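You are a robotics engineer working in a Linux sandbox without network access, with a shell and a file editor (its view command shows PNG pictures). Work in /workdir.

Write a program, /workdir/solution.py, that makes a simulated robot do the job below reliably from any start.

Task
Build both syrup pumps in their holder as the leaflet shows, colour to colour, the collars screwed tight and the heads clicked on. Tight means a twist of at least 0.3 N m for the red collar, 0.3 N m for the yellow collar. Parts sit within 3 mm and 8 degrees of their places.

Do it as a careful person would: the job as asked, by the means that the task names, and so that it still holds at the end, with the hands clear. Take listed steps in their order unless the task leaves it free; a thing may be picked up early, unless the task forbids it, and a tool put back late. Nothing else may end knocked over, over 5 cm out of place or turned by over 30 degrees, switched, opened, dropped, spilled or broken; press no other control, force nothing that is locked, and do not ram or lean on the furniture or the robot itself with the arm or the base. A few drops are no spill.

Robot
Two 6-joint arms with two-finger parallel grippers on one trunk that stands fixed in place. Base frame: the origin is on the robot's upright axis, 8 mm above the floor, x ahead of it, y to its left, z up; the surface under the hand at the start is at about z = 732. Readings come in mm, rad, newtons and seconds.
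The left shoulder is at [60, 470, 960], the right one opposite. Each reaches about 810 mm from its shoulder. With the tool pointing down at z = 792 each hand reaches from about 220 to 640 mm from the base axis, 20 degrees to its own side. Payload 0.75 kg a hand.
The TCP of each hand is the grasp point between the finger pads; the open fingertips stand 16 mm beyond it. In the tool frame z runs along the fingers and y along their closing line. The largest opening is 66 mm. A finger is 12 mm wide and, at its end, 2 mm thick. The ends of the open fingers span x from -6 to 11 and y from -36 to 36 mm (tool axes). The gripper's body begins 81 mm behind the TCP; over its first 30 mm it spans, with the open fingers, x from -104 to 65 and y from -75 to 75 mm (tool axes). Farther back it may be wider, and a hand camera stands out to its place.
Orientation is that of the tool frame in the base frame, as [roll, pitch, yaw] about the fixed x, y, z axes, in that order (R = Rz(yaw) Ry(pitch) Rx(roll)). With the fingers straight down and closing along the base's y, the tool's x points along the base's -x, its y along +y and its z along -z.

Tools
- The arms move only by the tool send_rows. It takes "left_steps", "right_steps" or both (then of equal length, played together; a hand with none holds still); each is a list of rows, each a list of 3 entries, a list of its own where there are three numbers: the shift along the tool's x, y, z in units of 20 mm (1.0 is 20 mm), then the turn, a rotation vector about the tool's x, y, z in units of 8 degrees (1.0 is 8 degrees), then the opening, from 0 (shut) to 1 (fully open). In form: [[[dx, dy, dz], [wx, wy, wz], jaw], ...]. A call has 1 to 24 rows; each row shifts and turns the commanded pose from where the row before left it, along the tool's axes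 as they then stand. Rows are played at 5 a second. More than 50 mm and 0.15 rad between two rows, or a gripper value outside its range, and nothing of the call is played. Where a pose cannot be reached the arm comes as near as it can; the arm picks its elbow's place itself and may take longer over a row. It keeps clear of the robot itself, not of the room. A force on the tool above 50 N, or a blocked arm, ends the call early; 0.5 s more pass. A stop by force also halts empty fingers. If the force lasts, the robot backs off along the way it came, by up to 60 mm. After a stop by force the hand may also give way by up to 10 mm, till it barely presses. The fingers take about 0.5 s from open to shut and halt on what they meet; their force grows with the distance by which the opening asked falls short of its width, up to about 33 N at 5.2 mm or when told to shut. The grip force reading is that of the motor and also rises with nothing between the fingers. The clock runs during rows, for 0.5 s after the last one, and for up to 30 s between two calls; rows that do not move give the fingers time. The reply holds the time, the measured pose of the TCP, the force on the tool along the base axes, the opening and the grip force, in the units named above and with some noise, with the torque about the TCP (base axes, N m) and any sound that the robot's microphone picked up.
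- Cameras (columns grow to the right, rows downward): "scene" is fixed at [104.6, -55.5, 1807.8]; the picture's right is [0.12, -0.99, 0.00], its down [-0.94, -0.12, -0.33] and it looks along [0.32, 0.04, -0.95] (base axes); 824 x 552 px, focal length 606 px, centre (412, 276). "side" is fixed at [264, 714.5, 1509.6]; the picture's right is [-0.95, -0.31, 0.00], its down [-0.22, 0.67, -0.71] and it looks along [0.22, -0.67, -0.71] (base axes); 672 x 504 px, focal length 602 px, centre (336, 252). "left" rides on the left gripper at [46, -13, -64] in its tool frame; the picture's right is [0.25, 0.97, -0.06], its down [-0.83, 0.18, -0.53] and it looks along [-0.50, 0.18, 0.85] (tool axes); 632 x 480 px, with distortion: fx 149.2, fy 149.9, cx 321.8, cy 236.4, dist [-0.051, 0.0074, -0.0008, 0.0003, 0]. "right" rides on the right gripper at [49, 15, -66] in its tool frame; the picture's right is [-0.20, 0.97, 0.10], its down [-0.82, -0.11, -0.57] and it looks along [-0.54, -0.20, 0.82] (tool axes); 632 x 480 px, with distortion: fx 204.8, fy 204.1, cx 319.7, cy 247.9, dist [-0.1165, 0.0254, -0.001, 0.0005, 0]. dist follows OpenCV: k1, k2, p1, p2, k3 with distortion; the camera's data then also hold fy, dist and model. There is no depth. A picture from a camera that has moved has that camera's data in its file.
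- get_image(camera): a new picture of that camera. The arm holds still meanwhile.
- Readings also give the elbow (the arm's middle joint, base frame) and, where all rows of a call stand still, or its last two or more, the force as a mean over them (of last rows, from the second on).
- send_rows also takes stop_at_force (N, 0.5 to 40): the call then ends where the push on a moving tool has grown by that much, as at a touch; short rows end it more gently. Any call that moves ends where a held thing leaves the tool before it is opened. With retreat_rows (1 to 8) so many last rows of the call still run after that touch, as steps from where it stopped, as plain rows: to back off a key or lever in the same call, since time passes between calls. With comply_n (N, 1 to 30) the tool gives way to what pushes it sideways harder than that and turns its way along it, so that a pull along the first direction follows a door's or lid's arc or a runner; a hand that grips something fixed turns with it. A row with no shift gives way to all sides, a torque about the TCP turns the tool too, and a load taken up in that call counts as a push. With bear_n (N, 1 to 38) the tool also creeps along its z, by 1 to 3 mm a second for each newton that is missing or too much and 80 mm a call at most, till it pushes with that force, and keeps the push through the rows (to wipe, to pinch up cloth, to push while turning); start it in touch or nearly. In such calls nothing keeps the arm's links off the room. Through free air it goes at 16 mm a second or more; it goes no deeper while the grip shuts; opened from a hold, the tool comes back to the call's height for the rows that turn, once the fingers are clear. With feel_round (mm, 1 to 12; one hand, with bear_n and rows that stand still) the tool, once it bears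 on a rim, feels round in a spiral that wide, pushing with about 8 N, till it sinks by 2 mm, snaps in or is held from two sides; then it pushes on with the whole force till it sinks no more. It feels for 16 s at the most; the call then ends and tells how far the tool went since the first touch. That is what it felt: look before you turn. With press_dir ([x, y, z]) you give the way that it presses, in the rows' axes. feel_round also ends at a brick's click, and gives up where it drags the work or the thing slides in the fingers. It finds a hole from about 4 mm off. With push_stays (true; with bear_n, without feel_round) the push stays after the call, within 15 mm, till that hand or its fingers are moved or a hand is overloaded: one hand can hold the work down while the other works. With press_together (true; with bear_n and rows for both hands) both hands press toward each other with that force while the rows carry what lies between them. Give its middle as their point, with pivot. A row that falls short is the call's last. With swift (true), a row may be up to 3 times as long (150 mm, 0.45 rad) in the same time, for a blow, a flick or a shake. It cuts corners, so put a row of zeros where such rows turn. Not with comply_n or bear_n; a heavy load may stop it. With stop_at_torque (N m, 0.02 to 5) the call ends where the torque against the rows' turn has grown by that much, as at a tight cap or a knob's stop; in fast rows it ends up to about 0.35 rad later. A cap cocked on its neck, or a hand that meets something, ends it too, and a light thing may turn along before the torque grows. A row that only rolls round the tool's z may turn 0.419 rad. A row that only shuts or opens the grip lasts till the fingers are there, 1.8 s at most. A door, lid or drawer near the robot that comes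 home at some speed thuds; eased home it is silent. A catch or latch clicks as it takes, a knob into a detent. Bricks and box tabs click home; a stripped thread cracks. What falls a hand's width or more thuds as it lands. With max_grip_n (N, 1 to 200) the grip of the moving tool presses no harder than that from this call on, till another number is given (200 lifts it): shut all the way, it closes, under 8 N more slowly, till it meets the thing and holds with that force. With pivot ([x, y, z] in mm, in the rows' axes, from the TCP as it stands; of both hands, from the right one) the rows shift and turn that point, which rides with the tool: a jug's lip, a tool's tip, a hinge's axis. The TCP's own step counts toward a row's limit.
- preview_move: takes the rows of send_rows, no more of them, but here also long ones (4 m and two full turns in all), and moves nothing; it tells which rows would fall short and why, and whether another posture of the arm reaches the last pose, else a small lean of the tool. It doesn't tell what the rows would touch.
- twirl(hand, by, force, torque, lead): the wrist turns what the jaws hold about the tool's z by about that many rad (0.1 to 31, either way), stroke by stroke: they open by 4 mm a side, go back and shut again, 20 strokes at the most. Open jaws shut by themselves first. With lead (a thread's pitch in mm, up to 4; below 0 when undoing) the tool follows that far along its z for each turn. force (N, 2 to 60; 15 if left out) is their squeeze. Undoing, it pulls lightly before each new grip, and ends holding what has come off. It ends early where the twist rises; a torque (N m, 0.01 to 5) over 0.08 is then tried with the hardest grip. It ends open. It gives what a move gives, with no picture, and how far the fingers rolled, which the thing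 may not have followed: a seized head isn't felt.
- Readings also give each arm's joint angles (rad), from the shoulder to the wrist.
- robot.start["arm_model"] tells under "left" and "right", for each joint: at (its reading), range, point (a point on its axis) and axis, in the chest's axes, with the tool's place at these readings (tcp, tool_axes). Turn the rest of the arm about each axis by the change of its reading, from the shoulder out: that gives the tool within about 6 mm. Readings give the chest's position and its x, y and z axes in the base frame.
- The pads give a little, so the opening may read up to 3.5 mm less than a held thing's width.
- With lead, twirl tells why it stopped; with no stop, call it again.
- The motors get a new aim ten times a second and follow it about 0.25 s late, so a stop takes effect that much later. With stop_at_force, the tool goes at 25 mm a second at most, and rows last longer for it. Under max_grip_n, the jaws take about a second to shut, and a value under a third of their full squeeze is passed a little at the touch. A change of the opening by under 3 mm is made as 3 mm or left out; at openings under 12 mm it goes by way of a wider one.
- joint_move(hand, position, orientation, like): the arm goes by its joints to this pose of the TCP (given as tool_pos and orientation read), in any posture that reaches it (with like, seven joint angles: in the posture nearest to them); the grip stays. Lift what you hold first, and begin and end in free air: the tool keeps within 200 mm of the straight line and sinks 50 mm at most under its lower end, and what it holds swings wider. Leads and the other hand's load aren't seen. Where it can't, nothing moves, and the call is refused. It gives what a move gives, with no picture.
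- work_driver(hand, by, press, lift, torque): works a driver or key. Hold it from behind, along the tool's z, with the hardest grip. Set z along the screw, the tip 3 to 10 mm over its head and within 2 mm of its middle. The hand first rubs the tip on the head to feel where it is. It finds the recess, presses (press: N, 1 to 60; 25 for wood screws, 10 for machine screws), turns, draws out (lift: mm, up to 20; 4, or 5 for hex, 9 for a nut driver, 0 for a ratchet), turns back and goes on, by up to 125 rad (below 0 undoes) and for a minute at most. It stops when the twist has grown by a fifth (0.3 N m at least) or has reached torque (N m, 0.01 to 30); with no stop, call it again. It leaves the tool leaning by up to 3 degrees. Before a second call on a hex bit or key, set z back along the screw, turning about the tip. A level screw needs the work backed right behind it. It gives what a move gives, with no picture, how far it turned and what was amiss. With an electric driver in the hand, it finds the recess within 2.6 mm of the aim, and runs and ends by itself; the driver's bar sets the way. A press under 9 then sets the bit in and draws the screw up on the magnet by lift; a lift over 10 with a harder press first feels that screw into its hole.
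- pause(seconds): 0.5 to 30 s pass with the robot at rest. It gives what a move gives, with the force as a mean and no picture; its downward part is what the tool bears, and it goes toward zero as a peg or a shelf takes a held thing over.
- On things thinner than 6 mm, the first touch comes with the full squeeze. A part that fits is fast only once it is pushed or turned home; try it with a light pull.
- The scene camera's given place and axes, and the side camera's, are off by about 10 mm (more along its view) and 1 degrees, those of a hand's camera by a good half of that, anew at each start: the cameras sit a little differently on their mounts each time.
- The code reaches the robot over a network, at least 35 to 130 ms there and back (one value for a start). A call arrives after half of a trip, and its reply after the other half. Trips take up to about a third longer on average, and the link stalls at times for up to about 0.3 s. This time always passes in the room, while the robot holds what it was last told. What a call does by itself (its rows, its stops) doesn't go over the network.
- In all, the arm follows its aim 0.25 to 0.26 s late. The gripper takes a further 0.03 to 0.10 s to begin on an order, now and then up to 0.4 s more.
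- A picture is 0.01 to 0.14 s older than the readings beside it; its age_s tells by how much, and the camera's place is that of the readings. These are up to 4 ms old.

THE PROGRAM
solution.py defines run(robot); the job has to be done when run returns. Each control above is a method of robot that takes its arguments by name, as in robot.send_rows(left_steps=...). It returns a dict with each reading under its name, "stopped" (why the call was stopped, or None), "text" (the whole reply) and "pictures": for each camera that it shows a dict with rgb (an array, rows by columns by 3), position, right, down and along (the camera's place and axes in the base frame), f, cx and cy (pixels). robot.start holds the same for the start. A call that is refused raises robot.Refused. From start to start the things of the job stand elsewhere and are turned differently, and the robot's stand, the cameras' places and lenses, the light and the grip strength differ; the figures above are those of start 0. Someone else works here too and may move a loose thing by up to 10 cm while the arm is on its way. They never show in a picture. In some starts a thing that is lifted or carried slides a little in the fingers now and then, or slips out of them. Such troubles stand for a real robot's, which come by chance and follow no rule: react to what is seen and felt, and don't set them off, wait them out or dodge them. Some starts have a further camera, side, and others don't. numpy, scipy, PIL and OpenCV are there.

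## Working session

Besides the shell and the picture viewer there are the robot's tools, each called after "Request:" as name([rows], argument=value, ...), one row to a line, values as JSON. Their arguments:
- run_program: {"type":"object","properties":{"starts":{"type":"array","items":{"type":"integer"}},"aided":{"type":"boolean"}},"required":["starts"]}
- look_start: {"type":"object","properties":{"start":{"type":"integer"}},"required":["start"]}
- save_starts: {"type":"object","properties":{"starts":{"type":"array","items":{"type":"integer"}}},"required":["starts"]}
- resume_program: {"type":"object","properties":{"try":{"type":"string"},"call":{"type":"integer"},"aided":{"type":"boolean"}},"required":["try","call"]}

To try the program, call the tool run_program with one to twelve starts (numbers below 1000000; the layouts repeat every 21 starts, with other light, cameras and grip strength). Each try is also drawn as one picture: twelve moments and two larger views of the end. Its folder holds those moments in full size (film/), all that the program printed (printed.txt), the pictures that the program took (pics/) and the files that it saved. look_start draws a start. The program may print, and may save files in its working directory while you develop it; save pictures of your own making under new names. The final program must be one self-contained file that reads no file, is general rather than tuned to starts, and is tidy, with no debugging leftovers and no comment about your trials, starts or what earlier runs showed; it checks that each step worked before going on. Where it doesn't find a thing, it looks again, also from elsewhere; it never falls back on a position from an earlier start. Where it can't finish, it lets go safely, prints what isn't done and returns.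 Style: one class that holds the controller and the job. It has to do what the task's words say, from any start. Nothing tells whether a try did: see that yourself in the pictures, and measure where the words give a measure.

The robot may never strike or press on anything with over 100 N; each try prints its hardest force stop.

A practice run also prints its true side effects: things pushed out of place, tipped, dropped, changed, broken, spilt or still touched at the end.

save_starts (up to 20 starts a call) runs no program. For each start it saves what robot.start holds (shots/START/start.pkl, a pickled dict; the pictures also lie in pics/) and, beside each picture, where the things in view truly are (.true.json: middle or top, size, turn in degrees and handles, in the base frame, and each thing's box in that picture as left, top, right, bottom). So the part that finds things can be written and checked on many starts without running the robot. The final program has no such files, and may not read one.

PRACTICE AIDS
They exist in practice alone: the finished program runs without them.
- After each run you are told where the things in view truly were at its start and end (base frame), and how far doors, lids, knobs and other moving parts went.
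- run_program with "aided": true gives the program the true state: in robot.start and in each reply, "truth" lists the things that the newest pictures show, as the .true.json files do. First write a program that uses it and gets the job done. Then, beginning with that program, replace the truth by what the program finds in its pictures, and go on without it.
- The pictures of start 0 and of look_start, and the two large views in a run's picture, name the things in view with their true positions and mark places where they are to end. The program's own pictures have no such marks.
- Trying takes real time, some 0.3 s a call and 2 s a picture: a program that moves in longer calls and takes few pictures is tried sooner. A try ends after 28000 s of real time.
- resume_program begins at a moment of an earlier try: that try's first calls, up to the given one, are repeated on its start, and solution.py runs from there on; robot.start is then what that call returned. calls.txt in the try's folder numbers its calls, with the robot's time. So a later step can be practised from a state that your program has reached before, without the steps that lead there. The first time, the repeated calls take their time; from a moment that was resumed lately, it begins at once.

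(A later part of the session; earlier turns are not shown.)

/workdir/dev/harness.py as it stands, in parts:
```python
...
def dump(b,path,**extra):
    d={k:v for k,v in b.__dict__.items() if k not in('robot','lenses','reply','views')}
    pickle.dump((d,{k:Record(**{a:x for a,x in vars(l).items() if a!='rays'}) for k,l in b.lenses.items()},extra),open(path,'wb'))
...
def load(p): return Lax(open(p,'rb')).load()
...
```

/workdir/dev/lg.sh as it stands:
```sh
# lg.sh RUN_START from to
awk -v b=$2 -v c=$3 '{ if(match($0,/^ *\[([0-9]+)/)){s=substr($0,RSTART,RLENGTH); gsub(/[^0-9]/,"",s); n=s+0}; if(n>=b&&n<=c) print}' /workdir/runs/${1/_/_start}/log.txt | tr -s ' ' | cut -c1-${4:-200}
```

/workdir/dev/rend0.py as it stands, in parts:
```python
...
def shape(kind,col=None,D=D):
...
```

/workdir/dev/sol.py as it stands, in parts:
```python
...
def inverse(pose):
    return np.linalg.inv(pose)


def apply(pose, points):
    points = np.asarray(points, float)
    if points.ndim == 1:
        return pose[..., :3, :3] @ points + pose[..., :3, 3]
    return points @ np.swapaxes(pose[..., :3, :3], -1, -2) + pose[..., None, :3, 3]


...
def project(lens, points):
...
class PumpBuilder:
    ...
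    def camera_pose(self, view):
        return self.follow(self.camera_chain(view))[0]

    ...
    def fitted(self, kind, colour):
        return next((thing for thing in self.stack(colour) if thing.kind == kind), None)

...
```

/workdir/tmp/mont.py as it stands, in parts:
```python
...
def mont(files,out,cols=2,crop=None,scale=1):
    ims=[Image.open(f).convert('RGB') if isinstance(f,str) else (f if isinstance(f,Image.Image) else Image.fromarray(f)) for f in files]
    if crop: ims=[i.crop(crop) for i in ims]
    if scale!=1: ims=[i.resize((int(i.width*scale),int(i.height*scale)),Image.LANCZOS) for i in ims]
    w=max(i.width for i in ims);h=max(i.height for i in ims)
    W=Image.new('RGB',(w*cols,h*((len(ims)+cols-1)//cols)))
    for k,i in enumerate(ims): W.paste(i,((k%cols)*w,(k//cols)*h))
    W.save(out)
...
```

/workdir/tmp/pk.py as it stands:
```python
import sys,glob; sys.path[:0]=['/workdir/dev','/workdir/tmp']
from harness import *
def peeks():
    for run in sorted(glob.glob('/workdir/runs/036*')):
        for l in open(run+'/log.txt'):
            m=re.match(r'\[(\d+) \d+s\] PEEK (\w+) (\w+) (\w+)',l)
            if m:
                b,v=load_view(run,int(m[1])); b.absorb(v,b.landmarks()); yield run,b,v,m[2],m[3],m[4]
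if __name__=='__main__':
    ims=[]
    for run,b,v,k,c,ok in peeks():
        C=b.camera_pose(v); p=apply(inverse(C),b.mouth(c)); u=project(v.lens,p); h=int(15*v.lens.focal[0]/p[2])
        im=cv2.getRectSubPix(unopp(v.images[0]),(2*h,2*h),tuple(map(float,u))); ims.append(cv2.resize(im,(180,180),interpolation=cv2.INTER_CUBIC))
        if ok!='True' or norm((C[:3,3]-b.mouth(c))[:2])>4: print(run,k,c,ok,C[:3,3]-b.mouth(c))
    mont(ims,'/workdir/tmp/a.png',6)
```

```bash
cd /workdir; cat src/45_find* src/60_handle*
```

```text
    # ------------------------------------------------------------ finding

    def calibrate(self, views):
        """Fits a hand's first views.  They can lock on wrongly, so each gets a turn to lead."""
        mean = Record(**vars(views[0]))                      # here only the fingers stay sharp
        mean.images = np.mean([view.images for view in views], 0)
        self.absorb(mean, self.fingers(mean))
        start, best_score, best = self.remember(), -1, None
        for lead in range(len(views)):
            self.recall(start)
            scores = [outline.score for view in views[lead:] + views[:lead]
                      for outline in self.absorb(view, self.landmarks() + self.fingers(view))
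                      if outline.thing.kind != 'finger']
            if sum(scores) / (len(scores) + 1) > best_score:
                best_score, best = sum(scores) / (len(scores) + 1), self.remember()
            if best_score > 0.62:
                break
        self.recall(best)

    def landmarks(self):
        return [thing for thing in self.things if thing.kind != 'leaflet'
                and not (thing.pump and thing.kind in DROPPED_IN)]

    def fingers(self, view):
        return [piece for piece in self.robot_pieces(view)
                if piece.kind == 'finger' and piece.arm.hand == view.camera]

    def forget(self, thing):
        if thing.arm:
            self.hand_over(thing, None)
        thing.pump, thing.doubt, thing.sought = None, 0, 0
        self.things.remove(thing)
        self.missing = sorted(self.missing + [thing], key=lambda one: one.slot.start)

    def search(self, views, things, needed=0.27):
        """Looks for missing things in the parts of these views that nothing known explains."""
        for view in views:
            cells = (ground_spots(view.lens, self.camera_pose(view), 1) - GRID[0, 0]) / GRID_CELL
            beyond = cv2.remap(self.table, F32(cells), None, cv2.INTER_NEAREST) == 0
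            view.hues %= EXPLAINED
            view.hues[beyond & (view.hues != TABLE)] += EXPLAINED
            self.explain(view, self.sight(view, [], whole=True)[0])
        for thing in things:
            self.things.append(thing)
            (self.missing if self.find(thing, views, needed) else self.things).remove(thing)

    def explain(self, view, drawing):
        if drawing is not None:
            drawn, seen = self.hues_of(view, drawing)
            for hue in range(TABLE):
                near = cv2.dilate(np.uint8(drawn == hue), np.ones((7, 7)))
                seen[(seen == hue) & (near > 0)] += EXPLAINED

    def hues_of(self, view, drawing):
        (x, y), (height, width) = drawing.low, drawing.images[0].shape[:2]
        return classify(drawing.images[0], view.table), view.hues[y:y + height, x:x + width]

    def likeness(self, view, outline):
        """The share of a thing's drawn pixels that are seen in their hue."""
        drawn, seen = self.hues_of(view, outline.drawing)
        own = outline.drawing.owner[::FINE, ::FINE] == outline.index
        glaring = (drawn == HUES.index('yellow')) & (seen == HUES.index('wood'))
        alike = (drawn == seen) + 0.6 * ((drawn + EXPLAINED == seen) | glaring)
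        return alike[own].sum() / max(own.sum(), 1)

    def find(self, thing, views, needed):
        """Tries the likely poses of a thing, and keeps the one that the views bear out best."""
        start, best_score, best = self.remember(), needed, None
        for pose in self.likely_poses(thing, views) + self.open_seats(thing):
            if thing.kind == 'leaflet':
                self.size_up(thing, pose, views)
                return 1
            if best_score > 0.6 and norm((pose - best[0])[:2, 3]) > 60:
                continue
            handicap = 0.06 * (pose[2, 2] < 0.5) + 0.15 * (pose[2, 3] > 60)
            score = self.try_pose(thing, pose, views, best_score + handicap) - handicap
            if score > best_score and self.stands_out(thing, views):
                best_score, best = score, (pose, self.remember())
            self.recall(start)
        if best is None:
            return 0
        self.recall(best[1])
        if thing.kind == 'rack':
            self.tell_ends(thing, views)
        for view in views:
            self.explain(view, self.sight(view, [thing])[0])
        return best_score

    def try_pose(self, thing, pose, views, needed):
        """Fits a thing from a rough pose.  One that lies may lean on another, so it gets two goes."""
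        start, reach = self.remember(), 5 + model(thing.kind, thing.colour).radius / 8
        lean = 0.1 if abs(pose[2, 2]) < 0.5 else 0.03 if pose[2, 3] > 60 else 0.004
        self.put(thing, pose, (reach, reach, 0.4 + 20 * lean), (lean, lean, 0.15))
        score = self.confirm(thing, views, needed - lean, min(len(views), 2))
        if lean > 0.01 and score > needed - 0.15:
            pose = thing.pose
            self.recall(start)
            self.put(thing, pose, (3, 3, 2), 0.06)
            score = self.confirm(thing, views, needed, min(len(views), 2))
        return score

    def open_seats(self, thing):
        """The poses in which a part may have fallen onto a pump."""
        return [self.drop_off(kind, colour)[0] @ turn(2, yaw) for kind, colour in self.steps()[:2]
                if kind == thing.kind and kind not in ('bottle', *DROPPED_IN)
                for yaw in HEADINGS[:PARTS[kind].period // 10:2]]

    def tell_ends(self, rack, views):
        """A rack's ends look much alike; the ball is on its front one."""
        spots = self.scale * corners((83, -2, 23), (87, 2, 27))[None]
        self.put(rack, max(rack.pose @ turn(2, [0, np.pi]), key=lambda pose: sum(
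            np.sum(self.hues_at(view, apply(pose, spots)) % EXPLAINED == HUES.index('blue'))
            for view in views)), (5, 5, 0.5), (0.004, 0.004, 0.03))
        self.confirm(rack, views)

    def size_up(self, leaflet, pose, views):
        """The leaflet has a size of its own: its foot is where the views show no table."""
        spots = np.dstack(np.mgrid[-40:40:2, -300:300:2, :1][..., 0])
        patches = cv2.connectedComponents(np.uint8(~self.bare(views, apply(pose, spots))))[1]
        foot = (patches == patches[-1, 150]) & (patches > 0)
        span = spots[-1, foot[-8:].all(0), 1]
        if 170 < len(span) < 250:
            leaflet.size = 2 * len(span) / 425
            pose = pose @ shift(40 - 2 * np.median(foot[:, 70:230].sum(0)), span.mean(), 0)
        self.put(leaflet, pose, (3, 3, 0), (0, 0.01, 0.02))
        start = self.remember()
        self.confirm(leaflet, views[::2])
        pose = leaflet.pose
        self.recall(start)
        leaflet.pose = pose
        self.search(views, [])

    def confirm(self, thing, views, needed=0, least_views=0.4):
        """Fits a thing to the views, the best first, as long as its mean score can still do."""
        total = weight = 0
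        for view in sorted(views, key=lambda view: -self.worth(view, thing)):
            for outline in self.absorb(view, [thing]):
                share = min(outline.length / 40, 1)
                total += share * outline.score * np.sqrt(self.likeness(view, outline))
                weight += share
            if total + 0.7 < needed * weight:
                break
        return total / max(weight, least_views)

    def middle_of(self, thing):
        return apply(self.pose_of(thing),
                     self.size_of(thing) * model(thing.kind, thing.colour).middle)

    def stands_out(self, thing, views):
        """A find must not lie in another part, nor only where known things explain the views."""
        middle = self.middle_of(thing)
        spots = (apply(thing.pose, self.scale * skin(thing.kind, thing.colour)) + middle) / 2
        return (max(np.mean(self.hues_at(view, spots[None]) < TABLE) for view in views) > 0.45
                and all(norm(middle - self.middle_of(other)) > 11
                        for other in self.things if other is not thing and other.kind in PARTS))

    def worth(self, view, thing):
        """How large a view shows a thing; little if its hue isn't there."""
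        spot = apply(self.pose_of(thing), LOOKS[thing.kind].cuts[0] * self.scale * Z)
        camera = self.camera_pose(view)
        hue = self.hues_at(view, spot[None, None])[0, 0]
        there = hue == HUES.index(LOOKS[thing.kind].hue or thing.colour)
        return (hue != UNSEEN) * (0.3 + there) * view.lens.focal[0] / norm(spot - camera[:3, 3])

    def hues_at(self, view, points):
        """The hues in which a view shows an array of points; UNSEEN outside the picture."""
        local = apply(inverse(self.camera_pose(view)), points)
        return cv2.remap(view.hues, project(view.lens, local).astype(F32), None, cv2.INTER_NEAREST,
                         borderValue=UNSEEN)

    def ground(self, thing):
        """The height at which a thing would rest in each cell of the search grid."""
        heights = np.zeros(GRID.shape[:2], F32)
        for base in self.all_of('holder') + self.all_of('rack') if thing.kind in PARTS else ():
            solids = model(base.kind, base.colour).solids
            for solid in solids[:2 if (base.kind, thing.kind) == ('rack', 'ball') else 1]:
                cloud = apply(base.pose, self.scale * solid.points)
                fill(heights, (cloud[:, :2] - GRID[0, 0]) / GRID_CELL,
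                     self.scale * solid.points[:, 2].max())
        return heights

    def bare(self, views, points):
        """At which of these points some of the views show the bare table."""
        return np.mean([self.hues_at(view, points) == TABLE for view in views], 0) > 0.15

    def map_table(self, views):
        """Marks the cells of the search grid that lie on the table top."""
        bare = np.uint8(self.bare(views, np.pad(GRID, [(0, 0), (0, 0), (0, 1)])))
        patches = cv2.connectedComponents(cv2.erode(bare, np.ones((9, 9))))[1]
        largest = patches == np.bincount(patches[patches > 0]).argmax()
        self.table = np.zeros_like(bare)
        fill(self.table, np.argwhere(largest)[:, ::-1], 1)

    def search_area(self, thing):
        if thing.kind == 'holder' or not self.all_of('holder'):
            return (abs(GRID - (520, 0)) < (160, 400)).all(-1)

        def within(frame, low, high):
            local = (GRID - frame[:2, 3]) @ frame[:2, :2]
            return ((local > low) & (local < high)).all(-1)

        if thing.kind == 'leaflet':
            return within(self.all_of('holder')[0].pose, (150, -500), (420, 500))
        area = (self.table > 0) & (GRID[..., 0] > PLATFORM[-1, 0] + 22)
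        for leaflet in self.all_of('leaflet'):
            area &= ~within(leaflet.pose, (-12, -240), (400, 240))
        return area

    def resting(self, thing, pitch):
        """The pose in which a thing rests over the origin at a pitch."""
        shape, size = model(thing.kind, thing.colour), self.size_of(thing)
        rest = turn(1, np.radians(pitch)) @ shift(-size * shape.middle)
        lowest = min(apply(rest, size * solid.points)[:, 2].min() for solid in shape.solids)
        rest[2, 3] -= lowest / (1.08 if pitch % 180 and thing.kind != 'bottle' else 1)
        return rest

    def evidence(self, views, hue, heights):
        """How far the views agree on something unexplained, best of this hue, in each cell."""
        hues = np.array([self.hues_at(view, np.dstack([GRID, heights])) for view in views])
        asked = (hues < UNSEEN).sum(0) + 0.3 * (hues > UNSEEN).sum(0)
        given = 0.6 * (hues == HUES.index(hue)) + 0.4 * (hues < TABLE)
        return F32(given.sum(0) / np.maximum(asked, 0.7 + 0.3 * len(views)))

    def likely_poses(self, thing, views):
        """Poses at which the evidence fills a few level cuts through the thing."""
        looks, shape, size = LOOKS[thing.kind], model(thing.kind, thing.colour), self.size_of(thing)
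        ground, area, ranked = self.ground(thing), self.search_area(thing), []
        for pitch in looks.rests[:len(views)]:
            rest = self.resting(thing, pitch)
            poses = turn(2, np.radians(range(0, 360, 20) if pitch % 180 else looks.yaws)) @ rest
            levels = apply(rest, size * np.outer(looks.cuts[:1 if pitch % 180 else None], Z))[:, 2]
            votes = 0
            for level in levels:
                share = self.evidence(views, looks.hue or thing.colour, ground + level)
                clouds = [size * solid.points for solid in shape.solids
                          if np.ptp(np.sign(apply(rest, size * solid.points)[:, 2] - level))]
                votes += area / len(levels) * np.array([cv2.filter2D(share, -1, footprint_filter(
                    [apply(pose, cloud) for cloud in clouds])) for pose in poses])
            for _ in range(6):
                cell = np.unravel_index(votes.max(0).argmax(), area.shape)
                here = votes[:, cell[0], cell[1]]
                ranked += [(here[k], shift(*GRID[cell], ground[cell]) @ poses[k])
                           for k in np.argsort(-here)[:5 if thing.kind == 'bottle' else 4]]
                votes[:, norm(GRID - GRID[cell], axis=2) < 0.5 * shape.radius + 10] = 0
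        ranked.sort(key=lambda entry: -entry[0])
        return [pose for vote, pose in ranked if vote > max(0.06, 0.35 * ranked[0][0])]


    # ------------------------------------------------------------ choosing grasps

    def stack(self, colour):
        return [thing for thing in self.things if thing.pump == colour]

    def fitted(self, kind, colour):
        return next((thing for thing in self.stack(colour) if thing.kind == kind), None)

    def seat(self, kind, colour):
        """The upright pose in which a part is to rest in its pump."""
        holder = self.all_of('holder')[0]
        if kind == 'holder':
            return holder.pose @ shift(self.scale * (50 if colour == holder.colour else -50) * Y)
        base = self.fitted(PARTS[kind].on, colour)
        under = base.pose if base else self.seat(PARTS[kind].on, colour)
        return shift(apply(under, self.scale * PARTS[kind].seat * Z)) @ turn(2, yaw_of(holder.pose))

    def mouth(self, colour):
        """The top of a pump as it stands: what the next part goes into or over."""
        return max([apply(self.seat('holder', colour), self.scale * 35 * Z)] + [
            apply(thing.pose, self.scale * model(thing.kind, thing.colour).box[-1, 2] * Z)
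            for thing in self.stack(colour)], key=lambda point: point[2])

    def drop_off(self, kind, colour):
        """Where a part is let go in its pump, and how far it has to come down to there."""
        pose = shift(self.scale * PARTS[kind].drop * Z) @ self.seat(kind, colour)
        return pose, max(self.mouth(colour)[2] - pose[2, 3], 0) + 25

    def opening_for(self, grip):
        return min(self.scale * grip.width + JAW_ROOM, 66)

    def grasps(self, thing, grip, pose):
        """Tool poses, by tilt and heading, that hold a thing which has this pose."""
        tools = (pose @ shift(self.scale * grip.level * Z) @ attitude(HEADINGS, TILTS)
                 @ shift(grip.depth * Z))
        if thing.kind == 'ball':                             # any deeper, and they pinch its post
            edges = np.where(abs(TILTS) < 0.7, 2.5 * Z, 3.8 * np.sign(TILTS) * X)
            tools = tools @ np.array([[shift(-edge)] for edge in edges])
        ground = apply(pose, self.scale * skin(thing.kind, thing.colour))[:, 2].min()
        lowest = apply(tools, FINGERTIPS)[..., 2].min(-1)
        tools[..., 2, 3] += np.maximum(np.clip(ground, 0, 11) + 1 - lowest, 0)
        return tools

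    def grasp_merits(self, thing, grip, pose, relief, rise=HOVER):
        """The merits of those grasps, by arm, tilt and heading."""
        tools, tilts = self.grasps(thing, grip, pose), np.degrees(abs(TILTS)).round()
        slope = abs(tools[..., 2, 1])
        allowed = (slope < grip.slope) & (tilts == tilts.clip(*grip.tilts)) & (grip.cost < np.inf)
        return np.array([self.merits(arm, tools, self.opening_for(grip), relief, rise, allowed)
                         for arm in self.arms.values()]) - grip.cost - 25 * slope ** 2

    def picks(self, thing, pose, relief):
        return [self.grasp_merits(thing, grip, pose, relief) for grip in GRIPS[thing.kind]]

    def place_merits(self, thing, merits):
        """What each grasp is worth at a place where the thing may be turned by its period."""
        return np.max([np.roll(merits, k, -1)
                       for k in range(0, len(HEADINGS), PARTS[thing.kind].period // 10)], 0)

    def stopovers(self, thing, relief):
        """Poses on free spots of the table in which a thing can be put down for another grasp."""
        room = MAP_CELL * cv2.distanceTransform(np.uint8(relief[..., 0] < 1), cv2.DIST_L2, 3)
        rows, columns = np.mgrid[:MAP_SIZE[1], :MAP_SIZE[0]]
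        spots = MAP_CORNER + MAP_CELL * np.dstack([columns, rows])
        pockets = [self.seat('holder', colour)[:2, 3] for colour in COLOURS]
        room = np.minimum.reduce([room] + [norm(spots - pocket, axis=2) - 70 for pocket in pockets])
        shape, poses = model(thing.kind, thing.colour), []
        for wish in ((360, 0), (360, 160), (360, -160)):
            cost = norm(spots - wish, axis=2) + 8 * np.maximum(shape.radius + 30 - room, 0)
            spot = shift(*spots.reshape(-1, 2)[cost.argmin()], 0)
            poses += [spot @ turn(2, yaw) for yaw in HEADINGS[:PARTS[thing.kind].period // 10:4]]
            if self.pose_of(thing)[2, 2] < 0.7:
                poses += [spot @ turn(2, yaw) @ self.resting(thing, pitch) for yaw in HEADINGS[::6]
                          for pitch in LOOKS[thing.kind].rests if pitch % 180]
        return poses

    def plan(self, thing, colour, direct=True):
        """The best move to get a loose thing into its pump, or to a stopover on the way there."""
        relief, grips = self.relief([thing]), GRIPS[thing.kind]
        goal, rise = self.drop_off(thing.kind, colour)
        picks = self.picks(thing, thing.pose, relief)
        places = self.place_merits(thing, self.grasp_merits(
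            thing, grips[0], goal, self.relief([thing] + self.stack(colour)), rise))
        options = [(picks[0] + places, grips[0], None)] if direct else []
        if not options or options[0][0].max() < AWKWARD:
            for pose in self.stopovers(thing, relief):
                again = self.picks(thing, pose, relief)
                onward = max((again[0] + places).max(), -50 + 10 * pose[2, 2]) - STOPOVER_COST
                options += [(here + self.place_merits(thing, there) + onward, grip, pose)
                            for grip, here, there in zip(grips, picks, again)]
        merits, grip, stopover = max(options, key=lambda option: option[0].max())
        arm, *grasp = np.unravel_index(merits.argmax(), merits.shape)
        return Record(merit=merits.max(), arm=list(self.arms.values())[arm], grip=grip,
                      tool=self.grasps(thing, grip, thing.pose)[tuple(grasp)], stopover=stopover)

    # ------------------------------------------------------------ handling

    def grips(self, arm):
        width = self.scale * arm.grip.width
        return 0.7 * width - 3 < arm.width < width + 4

    def approach(self, arm, thing, grip, tool):
        """Brings the open fingers round a thing, following it as the camera sees it better."""
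        arm.grip, spot = grip, self.scale * grip.level * Z
        offset = shift(-apply(thing.pose, spot)) @ tool

        def above(rise):
            return shift(apply(thing.pose, spot) + rise * Z) @ offset

        self.rest(self.other(arm))
        self.travel(arm, above(HOVER), self.opening_for(grip))
        for rise in (24, 8, 0):
            if rise and self.look(thing, arm) < SEEN:
                self.forget(thing)
                raise RuntimeError(f'the {thing.kind} is not where it was seen')
            if not thing.pump and any(norm((one.pose - tool)[:2, 3]) < 220
                                      for one in self.doubted()):
                raise RuntimeError(f'a thing near the {thing.kind} has been moved')
            self.sink(arm, above(rise))
        self.settle(arm, above(0), tolerance=(1.1, 1.1, 1.1))
        if norm(apply(self.tool(arm), PAD) - apply(above(0), PAD)) > 4.5:
            raise RuntimeError(f'the fingers do not get round the {thing.kind}')

    def pick(self, arm, thing, grip, tool):
        self.approach(arm, thing, grip, tool)
        self.set_jaws(arm, 0, max_grip_n=PARTS[thing.kind].force)
        self.hand_over(thing, arm)
        self.loosen([thing], (0.7, 1.5, 0.7), (0.03, 0.05, 0.06), self.tool(arm) @ shift(PAD))
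        for rack in self.all_of('rack'):
            if (abs(apply(inverse(rack.pose), self.middle_of(thing))) < (140, 60, 80)).all():
                self.loosen([rack], (2, 2, 0), (0, 0, 0.015))
        self.lift(arm, 25)
        if not self.grips(arm):
            raise RuntimeError(f'the fingers missed the {thing.kind}')
        self.look(thing, arm)

    def lift(self, arm, rise):
        self.glide(arm, self.raised(arm, self.tool(arm, arm.aim), rise), 12)

    def release(self, arm, rise=40):
        self.hand_over(arm.held, None)
        self.clicked = False
        self.set_jaws(arm, arm.width + JAW_ROOM + 2)
        self.lift(arm, rise)

    def bring(self, arm, goal, rise, ignore=()):
        """Carries the held thing to rise above a goal.  Gives the yaw there that suits the arm."""
        thing = arm.held
        goals = goal @ turn(2, HEADINGS[::PARTS[thing.kind].period // 10])
        tools = goals @ inverse(thing.pose)
        merits = self.merits(arm, shift(3 * Z) @ tools, self.opening_for(arm.grip),
                             self.relief(ignore), rise - 10)
        if merits.max() == -np.inf:
            raise RuntimeError(f'the {thing.kind} sits in the fingers in a way that is of no use')
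        tool = tools[merits.argmax()]
        self.travel(arm, shift(rise * Z) @ tool)
        self.watch(arm, goal[:3, 3] + (rise - 25) * Z, [shift((rise + 20) * Z) @ tool, tool])
        return shift(-goal[:3, 3]) @ goals[merits.argmax()]

    def lower(self, arm, end, near=1):
        """Goes down to a pose in short steps until it is near; twists the part if it is held up."""
        start, stalls, thing = self.tool(arm, arm.aim), 0, arm.held
        left = self.tool(arm)[2, 3] - end[2, 3]
        while left > (near if stalls < 2 else near + 2) and stalls < len(WRIGGLES):
            height = max(left - 9, -min(2 * stalls, 6))
            aim = between(end, start, [np.clip(height / max((start - end)[2, 3], 1), 0, 1)])[0]
            aim[2, 3] = end[2, 3] + height
            self.correct(arm, thing.pose[:3, 3], (0.5, 0.5, 0.4 * (arm.force[2] < 4)))
            self.glide(arm, aim @ thing.pose @ turn(2, WRIGGLES[stalls]) @ inverse(thing.pose))
            before, left = left, self.tool(arm)[2, 3] - end[2, 3]
            stalls = stalls + 1 if before - left < 2 else 0

    def set_down(self, arm, pose):
        thing = arm.held
        pose = shift(pose[:3, 3]) @ self.bring(arm, pose, 35)
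        for gap in (12, 5):
            self.look(thing, self.other(arm), arm)
            self.sink(arm, shift(gap * Z) @ pose @ inverse(thing.pose), thing.pose[:3, 3])
        self.lower(arm, shift(-0.5 * Z) @ pose @ inverse(thing.pose))
        self.release(arm)
        self.put(thing, shift((thing.pose - pose)[:3, 3] * (1, 1, 0)) @ pose,
                 (2, 2, 0.4), (0.004, 0.004, 0.05))
        if self.look(thing, self.other(arm), arm) < SEEN:
            self.forget(thing)

    def insert(self, arm, colour):
        """Lines the held part up with its pump and lowers it to where it is let go."""
        thing, other = arm.held, self.other(arm)
        lead = self.scale * PARTS[thing.kind].lead * Z
        yaw = self.bring(arm, *self.drop_off(thing.kind, colour), self.stack(colour))

        def over_mouth(gap):
            return shift(self.mouth(colour) + gap * Z - lead) @ yaw @ inverse(thing.pose)

        def goal():
            return shift(self.drop_off(thing.kind, colour)[0][:3, 3]) @ yaw

        self.check_held(arm)
        for gap in (13, 5):
            self.sink(arm, over_mouth(gap), apply(thing.pose, lead))
        self.check_held(arm)
        self.settle(arm, over_mouth(5), apply(thing.pose, lead))
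        near = 4 if thing.kind in DROPPED_IN else 1          # the fingers must stay off the rim
        self.lower(arm, goal() @ inverse(thing.pose), near)
        self.shake_up(colour)
        self.look(thing, other, arm)
        to_mouth = shift((self.mouth(colour)[2] - goal()[2, 3]) * Z)
        error = untwist(inverse(goal() @ to_mouth) @ self.pose_of(thing) @ to_mouth)
        if not self.clicked and (norm(error[:2]) > 4 or error[2] > near + 3.5
                                 or norm(error[3:5]) > 0.15 or not self.grips(arm)):
            raise RuntimeError(f'the {thing.kind} did not go in')

    def shake_up(self, colour):
        """A pump has play in its pocket, and its parts in one another."""
        if self.stack(colour):
            self.loosen(self.stack(colour), (0.5, 0.5, 0.1), (0.006, 0.006, 0.015),
                        self.seat('bottle', colour))
        for thing in self.stack(colour):
            self.loosen([thing], 0.3, 0.006 * (thing.kind != 'bottle'))

    def recover(self):
        """After a setback: hands up and away, and what they have lost is missing again."""
        for arm in self.arms.values():
            self.mishaps.append(self.tool(arm))
            if arm.held and self.clicked:
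                arm.held.pump = arm.held.colour
                self.release(arm)
            if arm.held and not self.grips(arm):
                self.forget(arm.held)
            if arm.held:
                self.slacken(arm.held, 3)
            elif arm.opening == 0:
                self.set_jaws(arm, arm.width + JAW_ROOM)
            if self.tool(arm)[2, 3] < 220:
                self.lift(arm, 50)
        for thing in self.landmarks():
            if thing.arm is None and thing.kind != 'holder':
                self.loosen([thing], (1, 1, 0), (0, 0, 0.01))

    def put_away(self, arm):
        """Sets the held thing down wherever the grasp allows."""
        thing, relief = arm.held, self.relief()
        spins = turn(2, HEADINGS[::PARTS[thing.kind].period // 10]) @ inverse(thing.pose)
        self.set_down(arm, max(self.stopovers(thing, relief), key=lambda pose: self.merits(
            arm, shift(3 * Z) @ pose @ spins, self.opening_for(arm.grip), relief, HOVER).max()))

    def empty_hands(self):
        for arm in self.arms.values():
            if arm.held:
                self.put_away(arm)

    def withdraw(self):
        for hand in ('left', 'right', 'left'):               # either may be in the other's way
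            self.rest(self.arms[hand])
```

```bash
cd /workdir; cat src/35_tables* ; bash dev/lg.sh 035_60 309 480 200 | head -70
```

```text
# ---------------------------------------------------------------- the job

ORDER = ('bottle', 'barrel', 'ball', 'spring', 'plunger', 'collar', 'head')
SCALED = ORDER + ('holder', 'rack')
DROPPED_IN = ('ball', 'spring')                              # these fall down the barrel
# force: how hard a part is held.  period: the turn after which it is the same again.
# on, seat: what it rests on, and how high up.  lead: the level on it that must hit the opening.
# drop: how far above its seat it is let go, or pressed from.
Part = namedtuple('Part', 'force period on seat lead drop')
PARTS = {'bottle': Part(200, 90, 'holder', 4, 0, 0),
         'barrel': Part(200, 10, 'bottle', 7.8, 33, 11),
         'ball': Part(7, 10, 'barrel', 35.4, 0, 65.5),
         'spring': Part(8, 10, 'barrel', 49.8, 0, 39),
         'plunger': Part(20, 10, 'barrel', 80, 0, 0),
         'collar': Part(200, 10, 'bottle', 82.2, 25, 5.8),
         'head': Part(200, 360, 'plunger', 42.3, 0, 5.8)}
HEADINGS, TILTS = np.radians(np.arange(0, 360, 10)), np.radians(np.arange(-180, 180, 5))[:, None]
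ON_FACES = np.where(abs(np.sin(2 * HEADINGS)) < 0.1, 0, np.inf)
OFF_SPOUT = np.where(abs(np.sin(HEADINGS)) < 0.9, 4 * np.sin(HEADINGS) ** 6, np.inf)
# level, width: where the pads hold a part.  depth: how far they reach past that point.
# slope: how steep their closing line may be.  tilts: how the fingers may lean on the part.
# cost: by heading.  A part is mounted by its first grip; the others only serve to fetch it.
Grip = namedtuple('Grip', 'level width depth slope tilts cost')
GRIPS = {'bottle': (Grip(88, 32, 0, 0.1, (0, 60), 0), Grip(40, 50, 0, 0.1, (45, 135), 3 + ON_FACES),
                    Grip(15, 50, 0, 0.1, (45, 180), 4 + ON_FACES)),
         'barrel': (Grip(87.2, 31, 3, 0.55, (0, 180), 0), Grip(50, 24, 0, 0.55, (45, 135), 3),
                    Grip(10, 8, 0, 0.4, (45, 180), 5)),
         'ball': (Grip(6, 12, 0, 0.1, (0, 180), 0),),
         'spring': (Grip(22, 17, 0, 0.4, (0, 100), 0), Grip(29, 17, 0, 0.4, (0, 45), 3),
                    Grip(8, 17, 0, 0.4, (80, 180), 1)),
         'plunger': (Grip(37, 10, 0, 0.4, (0, 135), 0), Grip(50, 7, 0, 0.4, (0, 135), 3),
                     Grip(6, 17, 0, 0.4, (45, 180), 2)),
         'collar': (Grip(10, 41, 0, 0.55, (0, 180), 0), Grip(16, 41, 0, 0.55, (0, 45), 2),
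                    Grip(27, 31, 0, 0.55, (0, 100), 4)),
         'head': (Grip(15, 28, 0, 0.2, (0, 180), OFF_SPOUT),
                  Grip(20, 28, 0, 0.2, (0, 45), 3 + OFF_SPOUT))}
# hue (None: its colour), cuts: what gives a thing away, and at which levels of it.
# rests: the pitches at which it can rest.  yaws: the turns worth trying when it stands.
LOOKS = {
    'holder': Record(hue='pale', cuts=(1.8,), rests=(0,), yaws=range(-20, 21, 5)),
    'rack': Record(hue='wood', cuts=(9,), rests=(0,), yaws=range(0, 360, 6)),
    'leaflet': Record(hue='pale', cuts=(1,), rests=(0,), yaws=range(-30, 31, 3)),
    'bottle': Record(hue=None, cuts=(50,), rests=(0, 90), yaws=range(0, 90, 18)),
    'collar': Record(hue=None, cuts=(14,), rests=(0, 90, 180), yaws=(0,)),
    'head': Record(hue=None, cuts=(15,), rests=(0, 180), yaws=range(0, 360, 15)),
    'barrel': Record(hue='pale', cuts=(50, 20, 80), rests=(0, 86), yaws=(0,)),
    'plunger': Record(hue='dark', cuts=(22, 9, 38), rests=(0, 95), yaws=(0,)),
    'ball': Record(hue='blue', cuts=(6,), rests=(0,), yaws=(0,)),
    'spring': Record(hue='pale', cuts=(10, 22), rests=(0, 90), yaws=(0,))}
GRID_CELL = 3
GRID = np.dstack(np.meshgrid(np.arange(180, 940, GRID_CELL), np.arange(-750, 800, GRID_CELL)))
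ARM_PLAY = np.repeat((0.35, 0.0012), 3)                      # what the encoders can't resolve
FINGERTIPS = corners((-1.5, -6, 16), (8.5, 6, 16))
SLIDES = [shift(PAD + depth * Z) @ turn(1, angle) @ shift(-PAD)
          for depth in (3, 7) for angle in (-0.17, 0, 0.17)]
WRIGGLES = (0, 0, 0.06, -0.06, 0)
HOVER, JAW_ROOM = 55, 12
TIGHT = 0.3                                                  # N m
SEEN = 0.2                                                   # the least score of a thing in sight
AWKWARD, STOPOVER_COST = -9, 5                               # on the scale of the poses' merits
TABLE_SPOTS = np.array([(x, y) for y in (-500, -300, -90, 90, 300, 500) for x in (350, 520, 670)])
# x, y, z, heading and tilt of the left hand for a first look round; the right one mirrors it.
SURVEY = [(500, 300, 230, 10, 30), (480, 480, 230, 70, 0), (400, 400, 260, 0, 15),
          (450, 250, 230, -90, 0), (400, 250, 240, -160, -25), (400, 60, 220, -100, 15),
          (440, 100, 230, -40, 35), (330, 150, 220, 10, -5)]
MAP_CORNER, MAP_CELL, MAP_SIZE = np.array([0, -900]), 2, np.array([550, 950])
MARGINS = np.array([0, 2, 4, 6, 10, 16, 24, 32])
PLATFORM = corners((-50, -640, 0), (185, 640, 105))


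def fill(image, cells, value):
    cv2.fillConvexPoly(image, cv2.convexHull(np.round(cells).astype(np.int32)), value)


def footprint_filter(clouds):
    """A filter that answers to the ground that these clouds cover, against a border round it."""
    half = int(abs(np.vstack(clouds)[:, :2]).max() / GRID_CELL) + 6
    inside = np.zeros((2 * half + 1,) * 2, F32)
    for cloud in clouds:
        fill(inside, cloud[:, :2] / GRID_CELL + half, 1)
    border = cv2.dilate(inside, np.ones((9, 9))) - cv2.dilate(inside, np.ones((3, 3)))
    return inside / inside.sum() - 0.7 * border / border.sum()


def room_around(relief, points):
    """The widest margin at which a whole cloud of points stays above a height map."""
    cells = np.clip((points[..., :2] - MAP_CORNER) / MAP_CELL + 0.5, 0, MAP_SIZE - 1).astype(int)
    above = (relief[cells[..., 1], cells[..., 0]] < points[..., 2:]).all(-2)
    return np.r_[-20, MARGINS][above.sum(-1)]


[309 478s] look2 0.69 [0.69] barrel at [540.6 -36.3 12.6] ax [ 0.1 -0.5] ERR [-1.7 17.8 1.6] moved 0.7 0.2
[309 478s] CHECKPOINT spring red 1
[309 478s] plan spring red -2.6 left tilt 25 g22 None 0.2s
[309 478s] plan spring yellow -3.1 left tilt 35 g22 None 0.2s
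[309 478s] plan spring red -2.0 left tilt 20 g22 None 0.2s
[309 478s] plan spring yellow -2.2 right tilt 30 g22 None 0.2s
[309 478s] plan spring red -2.0 left tilt 20 g22 None 0.2s
[312 492s] look1 0.82 [0.82] spring at [628.2 274.7 -0.3] ax [-0.2 -0.2] ERR [-6.1 19.4 1.5] moved 0.0 0.0
[314 494s] look1 0.84 [0.84] spring at [628.3 274.7 -0.3] ax [-0.2 -0.2] ERR [-6.2 19.4 1.5] moved 0.1 0.2
[316 497s] settle [-0.7 0. 0.5] -> [-0.7 0. 0.5] 0
[317 498s] grip 17.4 8.2
[319 500s] look1 0.58 [0.58, 0.6, 0.58] spring at [630.3 274.4 28.9] ax [-0.4 -0.3] ERR [-6.2 20.6 2.3] moved 2.5 0.6
[324 513s] look2 0.60 [0.6, 0.58, 0.53, 0.58, 0.63, 0.49, 0.6, 0.59, 0.32, 0.54, 0.54] spring at [530.1 68.1 142.5] ax [-0. 0.] ERR [-3.1 18.9 1.7] moved 0.5 0.4
[328 516s] look2 0.71 [0.71] spring at [530.3 69. 120.1] ax [0.2 0.3] ERR [-3.3 17.9 1. ] moved 0.0 0.3
[328 516s] settle [-0.2 0.4 -0.5] -> [-0.2 0.4 -0.5] 0
[330 519s] lower 6.3/2N 0.3/3N xy [0.6 0.9]
[332 519s] look2 0.43 [0.43, 0.43, 0.44, 0.4, 0.44, 0.43, 0.2, 0.5, 0.49, 0.51, 0.42] spring at [531.3 68.4 106.5] ax [-0.2 0.1] ERR [-3.2 18.6 1.7] moved 0.2 0.1
[337 522s] find 0.59 spring at [568.9 110.7 8. ] ax [-81.3 -4.9] ERR [-26.5 -21.4 76.6]
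red spring: the spring fell beside its barrel; trying again
[338 526s] CHECKPOINT spring red 2
[338 526s] plan spring red -inf left tilt 83 g22 None 2.4s
red spring: no hand can take the spring as it lies; trying again
[338 526s] CHECKPOINT spring red 3
[338 526s] !! look_for spring [569. 111. 8.]
[357 580s] find 0.44 spring at [572.1 -7.4 6.6] ax [ 4.2 -84.3] ERR [-95.2 4.8 11.1]
[357 580s] plan spring red -inf left tilt 86 g22 None 2.2s
red spring: no hand can take the spring as it lies; trying again
[357 580s] CHECKPOINT spring red 4
[357 580s] !! look_for spring [572. -7. 7.]
[373 628s] find 0.00 spring MISSING
[426 757s] find 0.76 rack at [ 577.9 -251.8 -0. ] ax [-0. 0.] ERR [ 0.1 18.8 1.9]
[426 757s] find 0.84 rack at [532.1 300.5 -0.3] ax [ 0. -0.] ERR [-6.1 18.5 2.1]
[426 757s] find 0.80 collar at [361.1 -0.4 0.4] ax [0. 0.] ERR [-2.1 16.4 0.5]
[426 757s] find 0.85 collar at [ 613.7 -101.9 -0.1] ax [-0.2 0. ] ERR [-0.6 19.9 1.1]
[426 757s] find 0.83 head at [473.8 69.8 -0.1] ax [0. 0.1] yaw -69 ERR [-3.9 18.4 1.3] tyaw -159.0
[426 757s] find 0.84 head at [261.3 260. 0.1] ax [ 0. -0.1] yaw 88 ERR [-4.9 14.6 1.1] tyaw -1.0
[426 757s] find 0.83 plunger at [421.6 288.1 0.1] ax [ 0. -0.] ERR [-5.6 16.9 1.2]
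[426 757s] find 0.75 plunger at [ 405.5 -112.8 0.1] ax [ 0. -0.] ERR [-1.5 16.9 1.3]
[426 757s] find 0.64 spring at [480. -35.6 0.2] ax [0.1 0. ] ERR [-2. 17.6 1.1]
[426 757s] find 0.44 spring at [572.4 -18.7 10.1] ax [ 6. -80.8] ERR [-96. 16. 8.5]
[426 757s] plan spring red -inf left tilt 83 g22 None 1.9s
red spring: no hand can take the spring as it lies; trying again
[426 757s] CHECKPOINT spring red 5
[426 757s] !! look_for spring [572. -19. 10.]
[442 827s] find 0.00 spring MISSING
```

```bash
cd /workdir; export OPENBLAS_NUM_THREADS=1; cat > tmp/pk2.py <<'EOF'
from pk import *
out=[]
for run,b,v,k,c,ok in peeks():
    bar=b.fitted('barrel',c); C=b.camera_pose(v); P=bar.pose; s=b.scale
    g=np.dstack(np.mgrid[-14:14.01:0.25,-14:14.01:0.25])
    ims=[]
    for z in (38,79):
        pts=apply(P,s*np.dstack([g,np.full(g.shape[:2],z)]))
        u=project(v.lens,apply(inverse(C),pts)).astype(F32)
        ims.append(cv2.remap(v.images[0],u,None,cv2.INTER_CUBIC))
    out.append((run[-2:],k,c,ims,apply(inverse(P),C[:3,3])/s,v.lens.focal[0]))
pickle.dump(out,open('/workdir/tmp/pk.pkl','wb'))
EOF
cd tmp && python pk2.py; cd ..; grep -n "def develop" -A32 src/30_vision*; grep -n "def classify" -A22 src/30_vision*;  grep -n "def tint" -A8 src/30_vision*
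```

```text
69:def develop(rgb, lens, camera):
70-    """A picture in opponent colours at a standard brightness, and the table's colour in it."""
71-    few = rgb[::4, ::4].reshape(-1, 3) + 1.0
72-    on_table = (abs(ground_spots(lens, camera, 4) - (550, 0)) < (320, 600)).all(-1).ravel()
73-    few = few[on_table] if on_table.sum() > 100 else few
74-    few = few[few[:, 2] >= 0.5 * np.percentile(few[:, 2], 70)]
75-    blueness = few[:, 2] / few[:, 0]
76-    table = np.median(few[blueness >= np.percentile(blueness, 85) - 0.08], 0)
77-    gain = 95 / table.mean()
78-    return cv2.GaussianBlur(cv2.transform(rgb * F32(gain), OPPONENT), (0, 0), 0.6), table * gain
79-
80-
81-def classify(image, table):
82-    """The index in HUES of each pixel, judged against the table's colour."""
83-    rgb = np.maximum(cv2.transform(image, inverse(OPPONENT * table)), 0)
84-    red, green, blue = cv2.split(np.log(rgb + 0.1))
85-    warm, pink, light = red - blue, red - green, (red + green + blue) / 3
86-    return np.argmax([warm < -0.17, (pink > 0.35) & (pink > 0.65 * warm),
87-                      (warm > 0.5) & (pink < 0.33 * warm), warm > 0.5,
88-                      light < np.where(warm > 0.04, -0.4, -0.7), warm > 0.12, warm <= 0.12],
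89-                     0).astype(np.uint8)
90-
91-
92-def tint(image):
93-    """A picture with its shading played down: bright steel stands out only by its greyness."""
94-    light = image[..., :1] + 15
95-    return np.dstack([35 * np.log(light), 330 * image[..., 1:] / light])
96-
97-
98-def gradients(image):
99-    return np.dstack([cv2.Sobel(image, -1, 1, 0, scale=1 / 8),
100-                      cv2.Sobel(image, -1, 0, 1, scale=1 / 8)])
101-
81:def classify(image, table):
82-    """The index in HUES of each pixel, judged against the table's colour."""
83-    rgb = np.maximum(cv2.transform(image, inverse(OPPONENT * table)), 0)
84-    red, green, blue = cv2.split(np.log(rgb + 0.1))
85-    warm, pink, light = red - blue, red - green, (red + green + blue) / 3
86-    return np.argmax([warm < -0.17, (pink > 0.35) & (pink > 0.65 * warm),
87-                      (warm > 0.5) & (pink < 0.33 * warm), warm > 0.5,
88-                      light < np.where(warm > 0.04, -0.4, -0.7), warm > 0.12, warm <= 0.12],
89-                     0).astype(np.uint8)
90-
91-
92-def tint(image):
93-    """A picture with its shading played down: bright steel stands out only by its greyness."""
94-    light = image[..., :1] + 15
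95-    return np.dstack([35 * np.log(light), 330 * image[..., 1:] / light])
96-
97-
98-def gradients(image):
99-    return np.dstack([cv2.Sobel(image, -1, 1, 0, scale=1 / 8),
100-                      cv2.Sobel(image, -1, 0, 1, scale=1 / 8)])
101-
102-
103-def cast_hull(solid, eye, rays, up):
92:def tint(image):
93-    """A picture with its shading played down: bright steel stands out only by its greyness."""
94-    light = image[..., :1] + 15
95-    return np.dstack([35 * np.log(light), 330 * image[..., 1:] / light])
96-
97-
98-def gradients(image):
99-    return np.dstack([cv2.Sobel(image, -1, 1, 0, scale=1 / 8),
100-                      cv2.Sobel(image, -1, 0, 1, scale=1 / 8)])
```

```bash
cd /workdir/tmp; export OPENBLAS_NUM_THREADS=1; cat > pk3.py <<'EOF'
from pk import *
out=pickle.load(open('/workdir/tmp/pk.pkl','rb'))
g=np.dstack(np.mgrid[-14:14.01:0.25,-14:14.01:0.25]); r=norm(g,axis=2)
ims=[]
for run,k,c,(a,b),cam,f in sorted(out,key=lambda o:(o[0],o[2],['barrel','ball','spring'].index(o[1]))):
    rgb=cv2.transform(a,inverse(OPPONENT)); rgb2=cv2.transform(b,inverse(OPPONENT))
    core=rgb[r<4.5].mean(0); ring=rgb[(r>7)&(r<9.5)].mean(0)
    prof=[b[...,0][(r>=x)&(r<x+1)].mean() for x in range(0,13)]
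    print(run,c[0],f'{k:7}',cam.round(0),int(f),core.round(1),ring.round(1),f'{np.log(core[2]/core[0])-np.log(ring[2]/ring[0]):5.2f}',np.round(prof).astype(int))
    ims.append(np.uint8(np.clip(255*(np.maximum(rgb2,0)/130)**0.7,0,255)))
mont(ims,'/workdir/tmp/a.png',6)
EOF
python pk3.py
```

```text
61 r barrel  [  0.  -0. 197.] 216 [17.4 17.2 12.8] [35.1 33.8 27.4] -0.05 [ 10  19  17  10  20  28  34  64  83  90 106 139 179]
61 r ball    [ -1.   1. 191.] 216 [13.1 11.1 10.5] [28.8 26.2 20.5]  0.12 [ 12  12  11  13  19  22  30  56  76  88 107 139 178]
61 r spring  [  0.  -1. 197.] 216 [10.8  7.   4.1] [67.8 66.3 61.4] -0.87 [  7   7   7  10  26  47  73  79  75  90 112 148 186]
61 y barrel  [  0.   1. 196.] 198 [19.7 18.7 14.4] [24.  21.9 15.1]  0.15 [  2  18  24   6  16  26  18  56  77  83  97 131 176]
61 y ball    [  1.   2. 197.] 198 [9.6 9.2 9.6] [28.9 27.  21.1]  0.32 [ 13  11   9   9  16  23  20  51  74  83  98 134 178]
61 y spring  [  1.   1. 197.] 198 [7.6 6.4 3.6] [48.2 48.2 42.3] -0.63 [  6   6   6   7  20  30  52  67  71  75  92 134 179]
62 r barrel  [  1.   1. 192.] 224 [18.6 19.7 16.1] [25.6 26.9 22.4] -0.01 [  4  21  23   7  19  25  24  57  72  78  91 117 153]
62 r ball    [ -1.   0. 191.] 224 [ 7.4  9.4 10.8] [22.8 23.9 20.4]  0.49 [ 10   9   9  11  17  20  27  50  67  77  93 123 157]
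62 r spring  [ -0.  -1. 191.] 224 [5.5 7.  5.1] [43.1 45.8 44.7] -0.11 [  5   6   6   9  23  33  54  67  65  73  89 123 162]
62 y barrel  [  2.   1. 223.] 165 [13.2 15.7 11.8] [28.3 31.8 26. ] -0.03 [ 10  15  16  11  12  17  25  44  60  67  82 105 121]
62 y ball    [  1.   1. 218.] 165 [5.1 6.8 7.9] [23.9 27.4 22.6]  0.48 [  6   6   6   9  14  17  23  40  55  63  78 102 120]
62 y spring  [  1.   1. 218.] 165 [4.2 5.2 4. ] [37.6 43.  38.2] -0.08 [  2   3   4   8  17  30  40  45  51  61  78 103 122]
63 r barrel  [  3.   1. 222.] 193 [12.5 12.7 10.4] [24.2 23.9 21.3] -0.05 [  3  12  17   7  11  18  15  40  65  70  83 111 135]
63 r ball    [ -2.   1. 218.] 193 [ 8.   9.2 11.8] [25.6 25.6 23. ]  0.50 [ 10  10   9   9  16  20  20  43  64  71  88 121 144]
63 r spring  [  0.  -1. 223.] 193 [5.8 5.8 3.3] [41.  41.  41.6] -0.59 [  6   4   4   7  15  29  43  49  61  74  93 130 153]
63 y barrel  [  2.   1. 194.] 212 [15.1 14.7 11.3] [16.8 15.4 11. ]  0.13 [  2  14  19   5  13  18  12  41  56  61  72  95 128]
63 y ball    [  1.   2. 194.] 212 [6.3 6.6 6.2] [16.8 15.5 12.3]  0.30 [  9   7   6   5  11  13  13  37  51  59  73  95 125]
63 y spring  [  1.   1. 195.] 212 [6.5 5.9 3.9] [37.8 36.1 32.8] -0.37 [  6   5   5   7  17  23  38  48  44  56  70  96 128]
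64 r barrel  [  0.  -1. 220.] 208 [16.4 18.1 13.9] [31.3 33.3 26.1]  0.01 [  4  17  22   9  17  29  26  50  74  77  91 128 156]
64 r ball    [ -2.  -1. 219.] 208 [8.8 9.3 8.1] [25.5 26.9 20.7]  0.13 [ 10   9   8  10  17  20  20  45  69  77  96 139 165]
64 r spring  [  0.  -1. 222.] 208 [9.  8.5 5.1] [42.5 46.1 39.8] -0.50 [  7   7   7  10  22  35  43  56  71  86 106 142 169]
64 y barrel  [  2.  -0. 193.] 179 [19.6 19.  15.4] [21.1 19.8 15.1]  0.09 [  5  20  22   7  16  20  20  51  68  70  83 112 148]
64 y ball    [  0.   1. 193.] 179 [8.4 8.5 7.6] [20.4 19.1 15.5]  0.17 [ 10   9   7   8  16  17  21  44  61  65  78 110 146]
64 y spring  [ -0.  -1. 192.] 208 [5.5 5.6 3.8] [41.3 45.1 40.6] -0.34 [  4   5   5   8  21  31  52  59  58  70  79 107 147]
65 r barrel  [ -0.  -0. 199.] 207 [22.3 20.  13.9] [32.4 30.1 21.7] -0.07 [  8  20  22  13  19  24  29  56  73  80  97 131 159]
65 r ball    [ -1.  -1. 194.] 207 [16.2 14.3 10.2] [33.7 30.9 22.7] -0.06 [ 14  14  13  15  19  21  32  55  71  83 103 138 166]
65 r spring  [  0.   1. 199.] 207 [11.2  8.8  4.3] [45.7 44.  37.6] -0.77 [  8   8   8  13  23  34  45  58  65  77  96 127 155]
65 y barrel  [  2.   0. 199.] 216 [17.8 16.4 12.3] [32.7 30.2 24.2] -0.07 [ 13  19  16  12  18  23  28  51  70  78  91 116 143]
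65 y ball    [  1.  -1. 196.] 216 [9.7 9.6 9.2] [25.6 23.6 19.1]  0.24 [ 10  10   9  11  15  18  26  47  64  72  85 112 141]
65 y spring  [ -1.  -1. 197.] 216 [10.3  8.   4.8] [38.4 37.2 33.1] -0.61 [  8   8   8  11  23  31  43  53  60  71  86 118 144]
66 r barrel  [  2.  -1. 194.] 189 [18.3 19.8 14.8] [23.9 25.7 17.3]  0.11 [  9  20  19  10  20  24  25  56  78  84  98 134 177]
66 r ball    [ -0.  -1. 197.] 189 [10.1 11.7  9.9] [26.  28.  20.3]  0.23 [ 12  12  10  11  17  19  26  50  69  79  99 142 177]
66 r spring  [  1.  -1. 195.] 189 [7.4 8.  3.9] [52.9 57.5 49.5] -0.59 [  8   7   6   8  21  36  62  68  60  84 105 145 186]
66 y barrel  [  2.   2. 194.] 334 [13.4 14.2 11.1] [19.3 19.6 15.3]  0.05 [  2  15  18   3  15  20  14  45  60  60  67  88 116]
66 y ball    [ -0.  -0. 191.] 334 [4.5 5.5 6.7] [14.6 15.3 12.1]  0.59 [  7   6   5   6  13  15  15  40  53  56  62  82 117]
66 y spring  [ -1.   1. 196.] 334 [3.7 4.2 3.3] [33.  34.6 31.6] -0.06 [  4   4   4   5  17  25  39  39  49  57  62  85 116]
```

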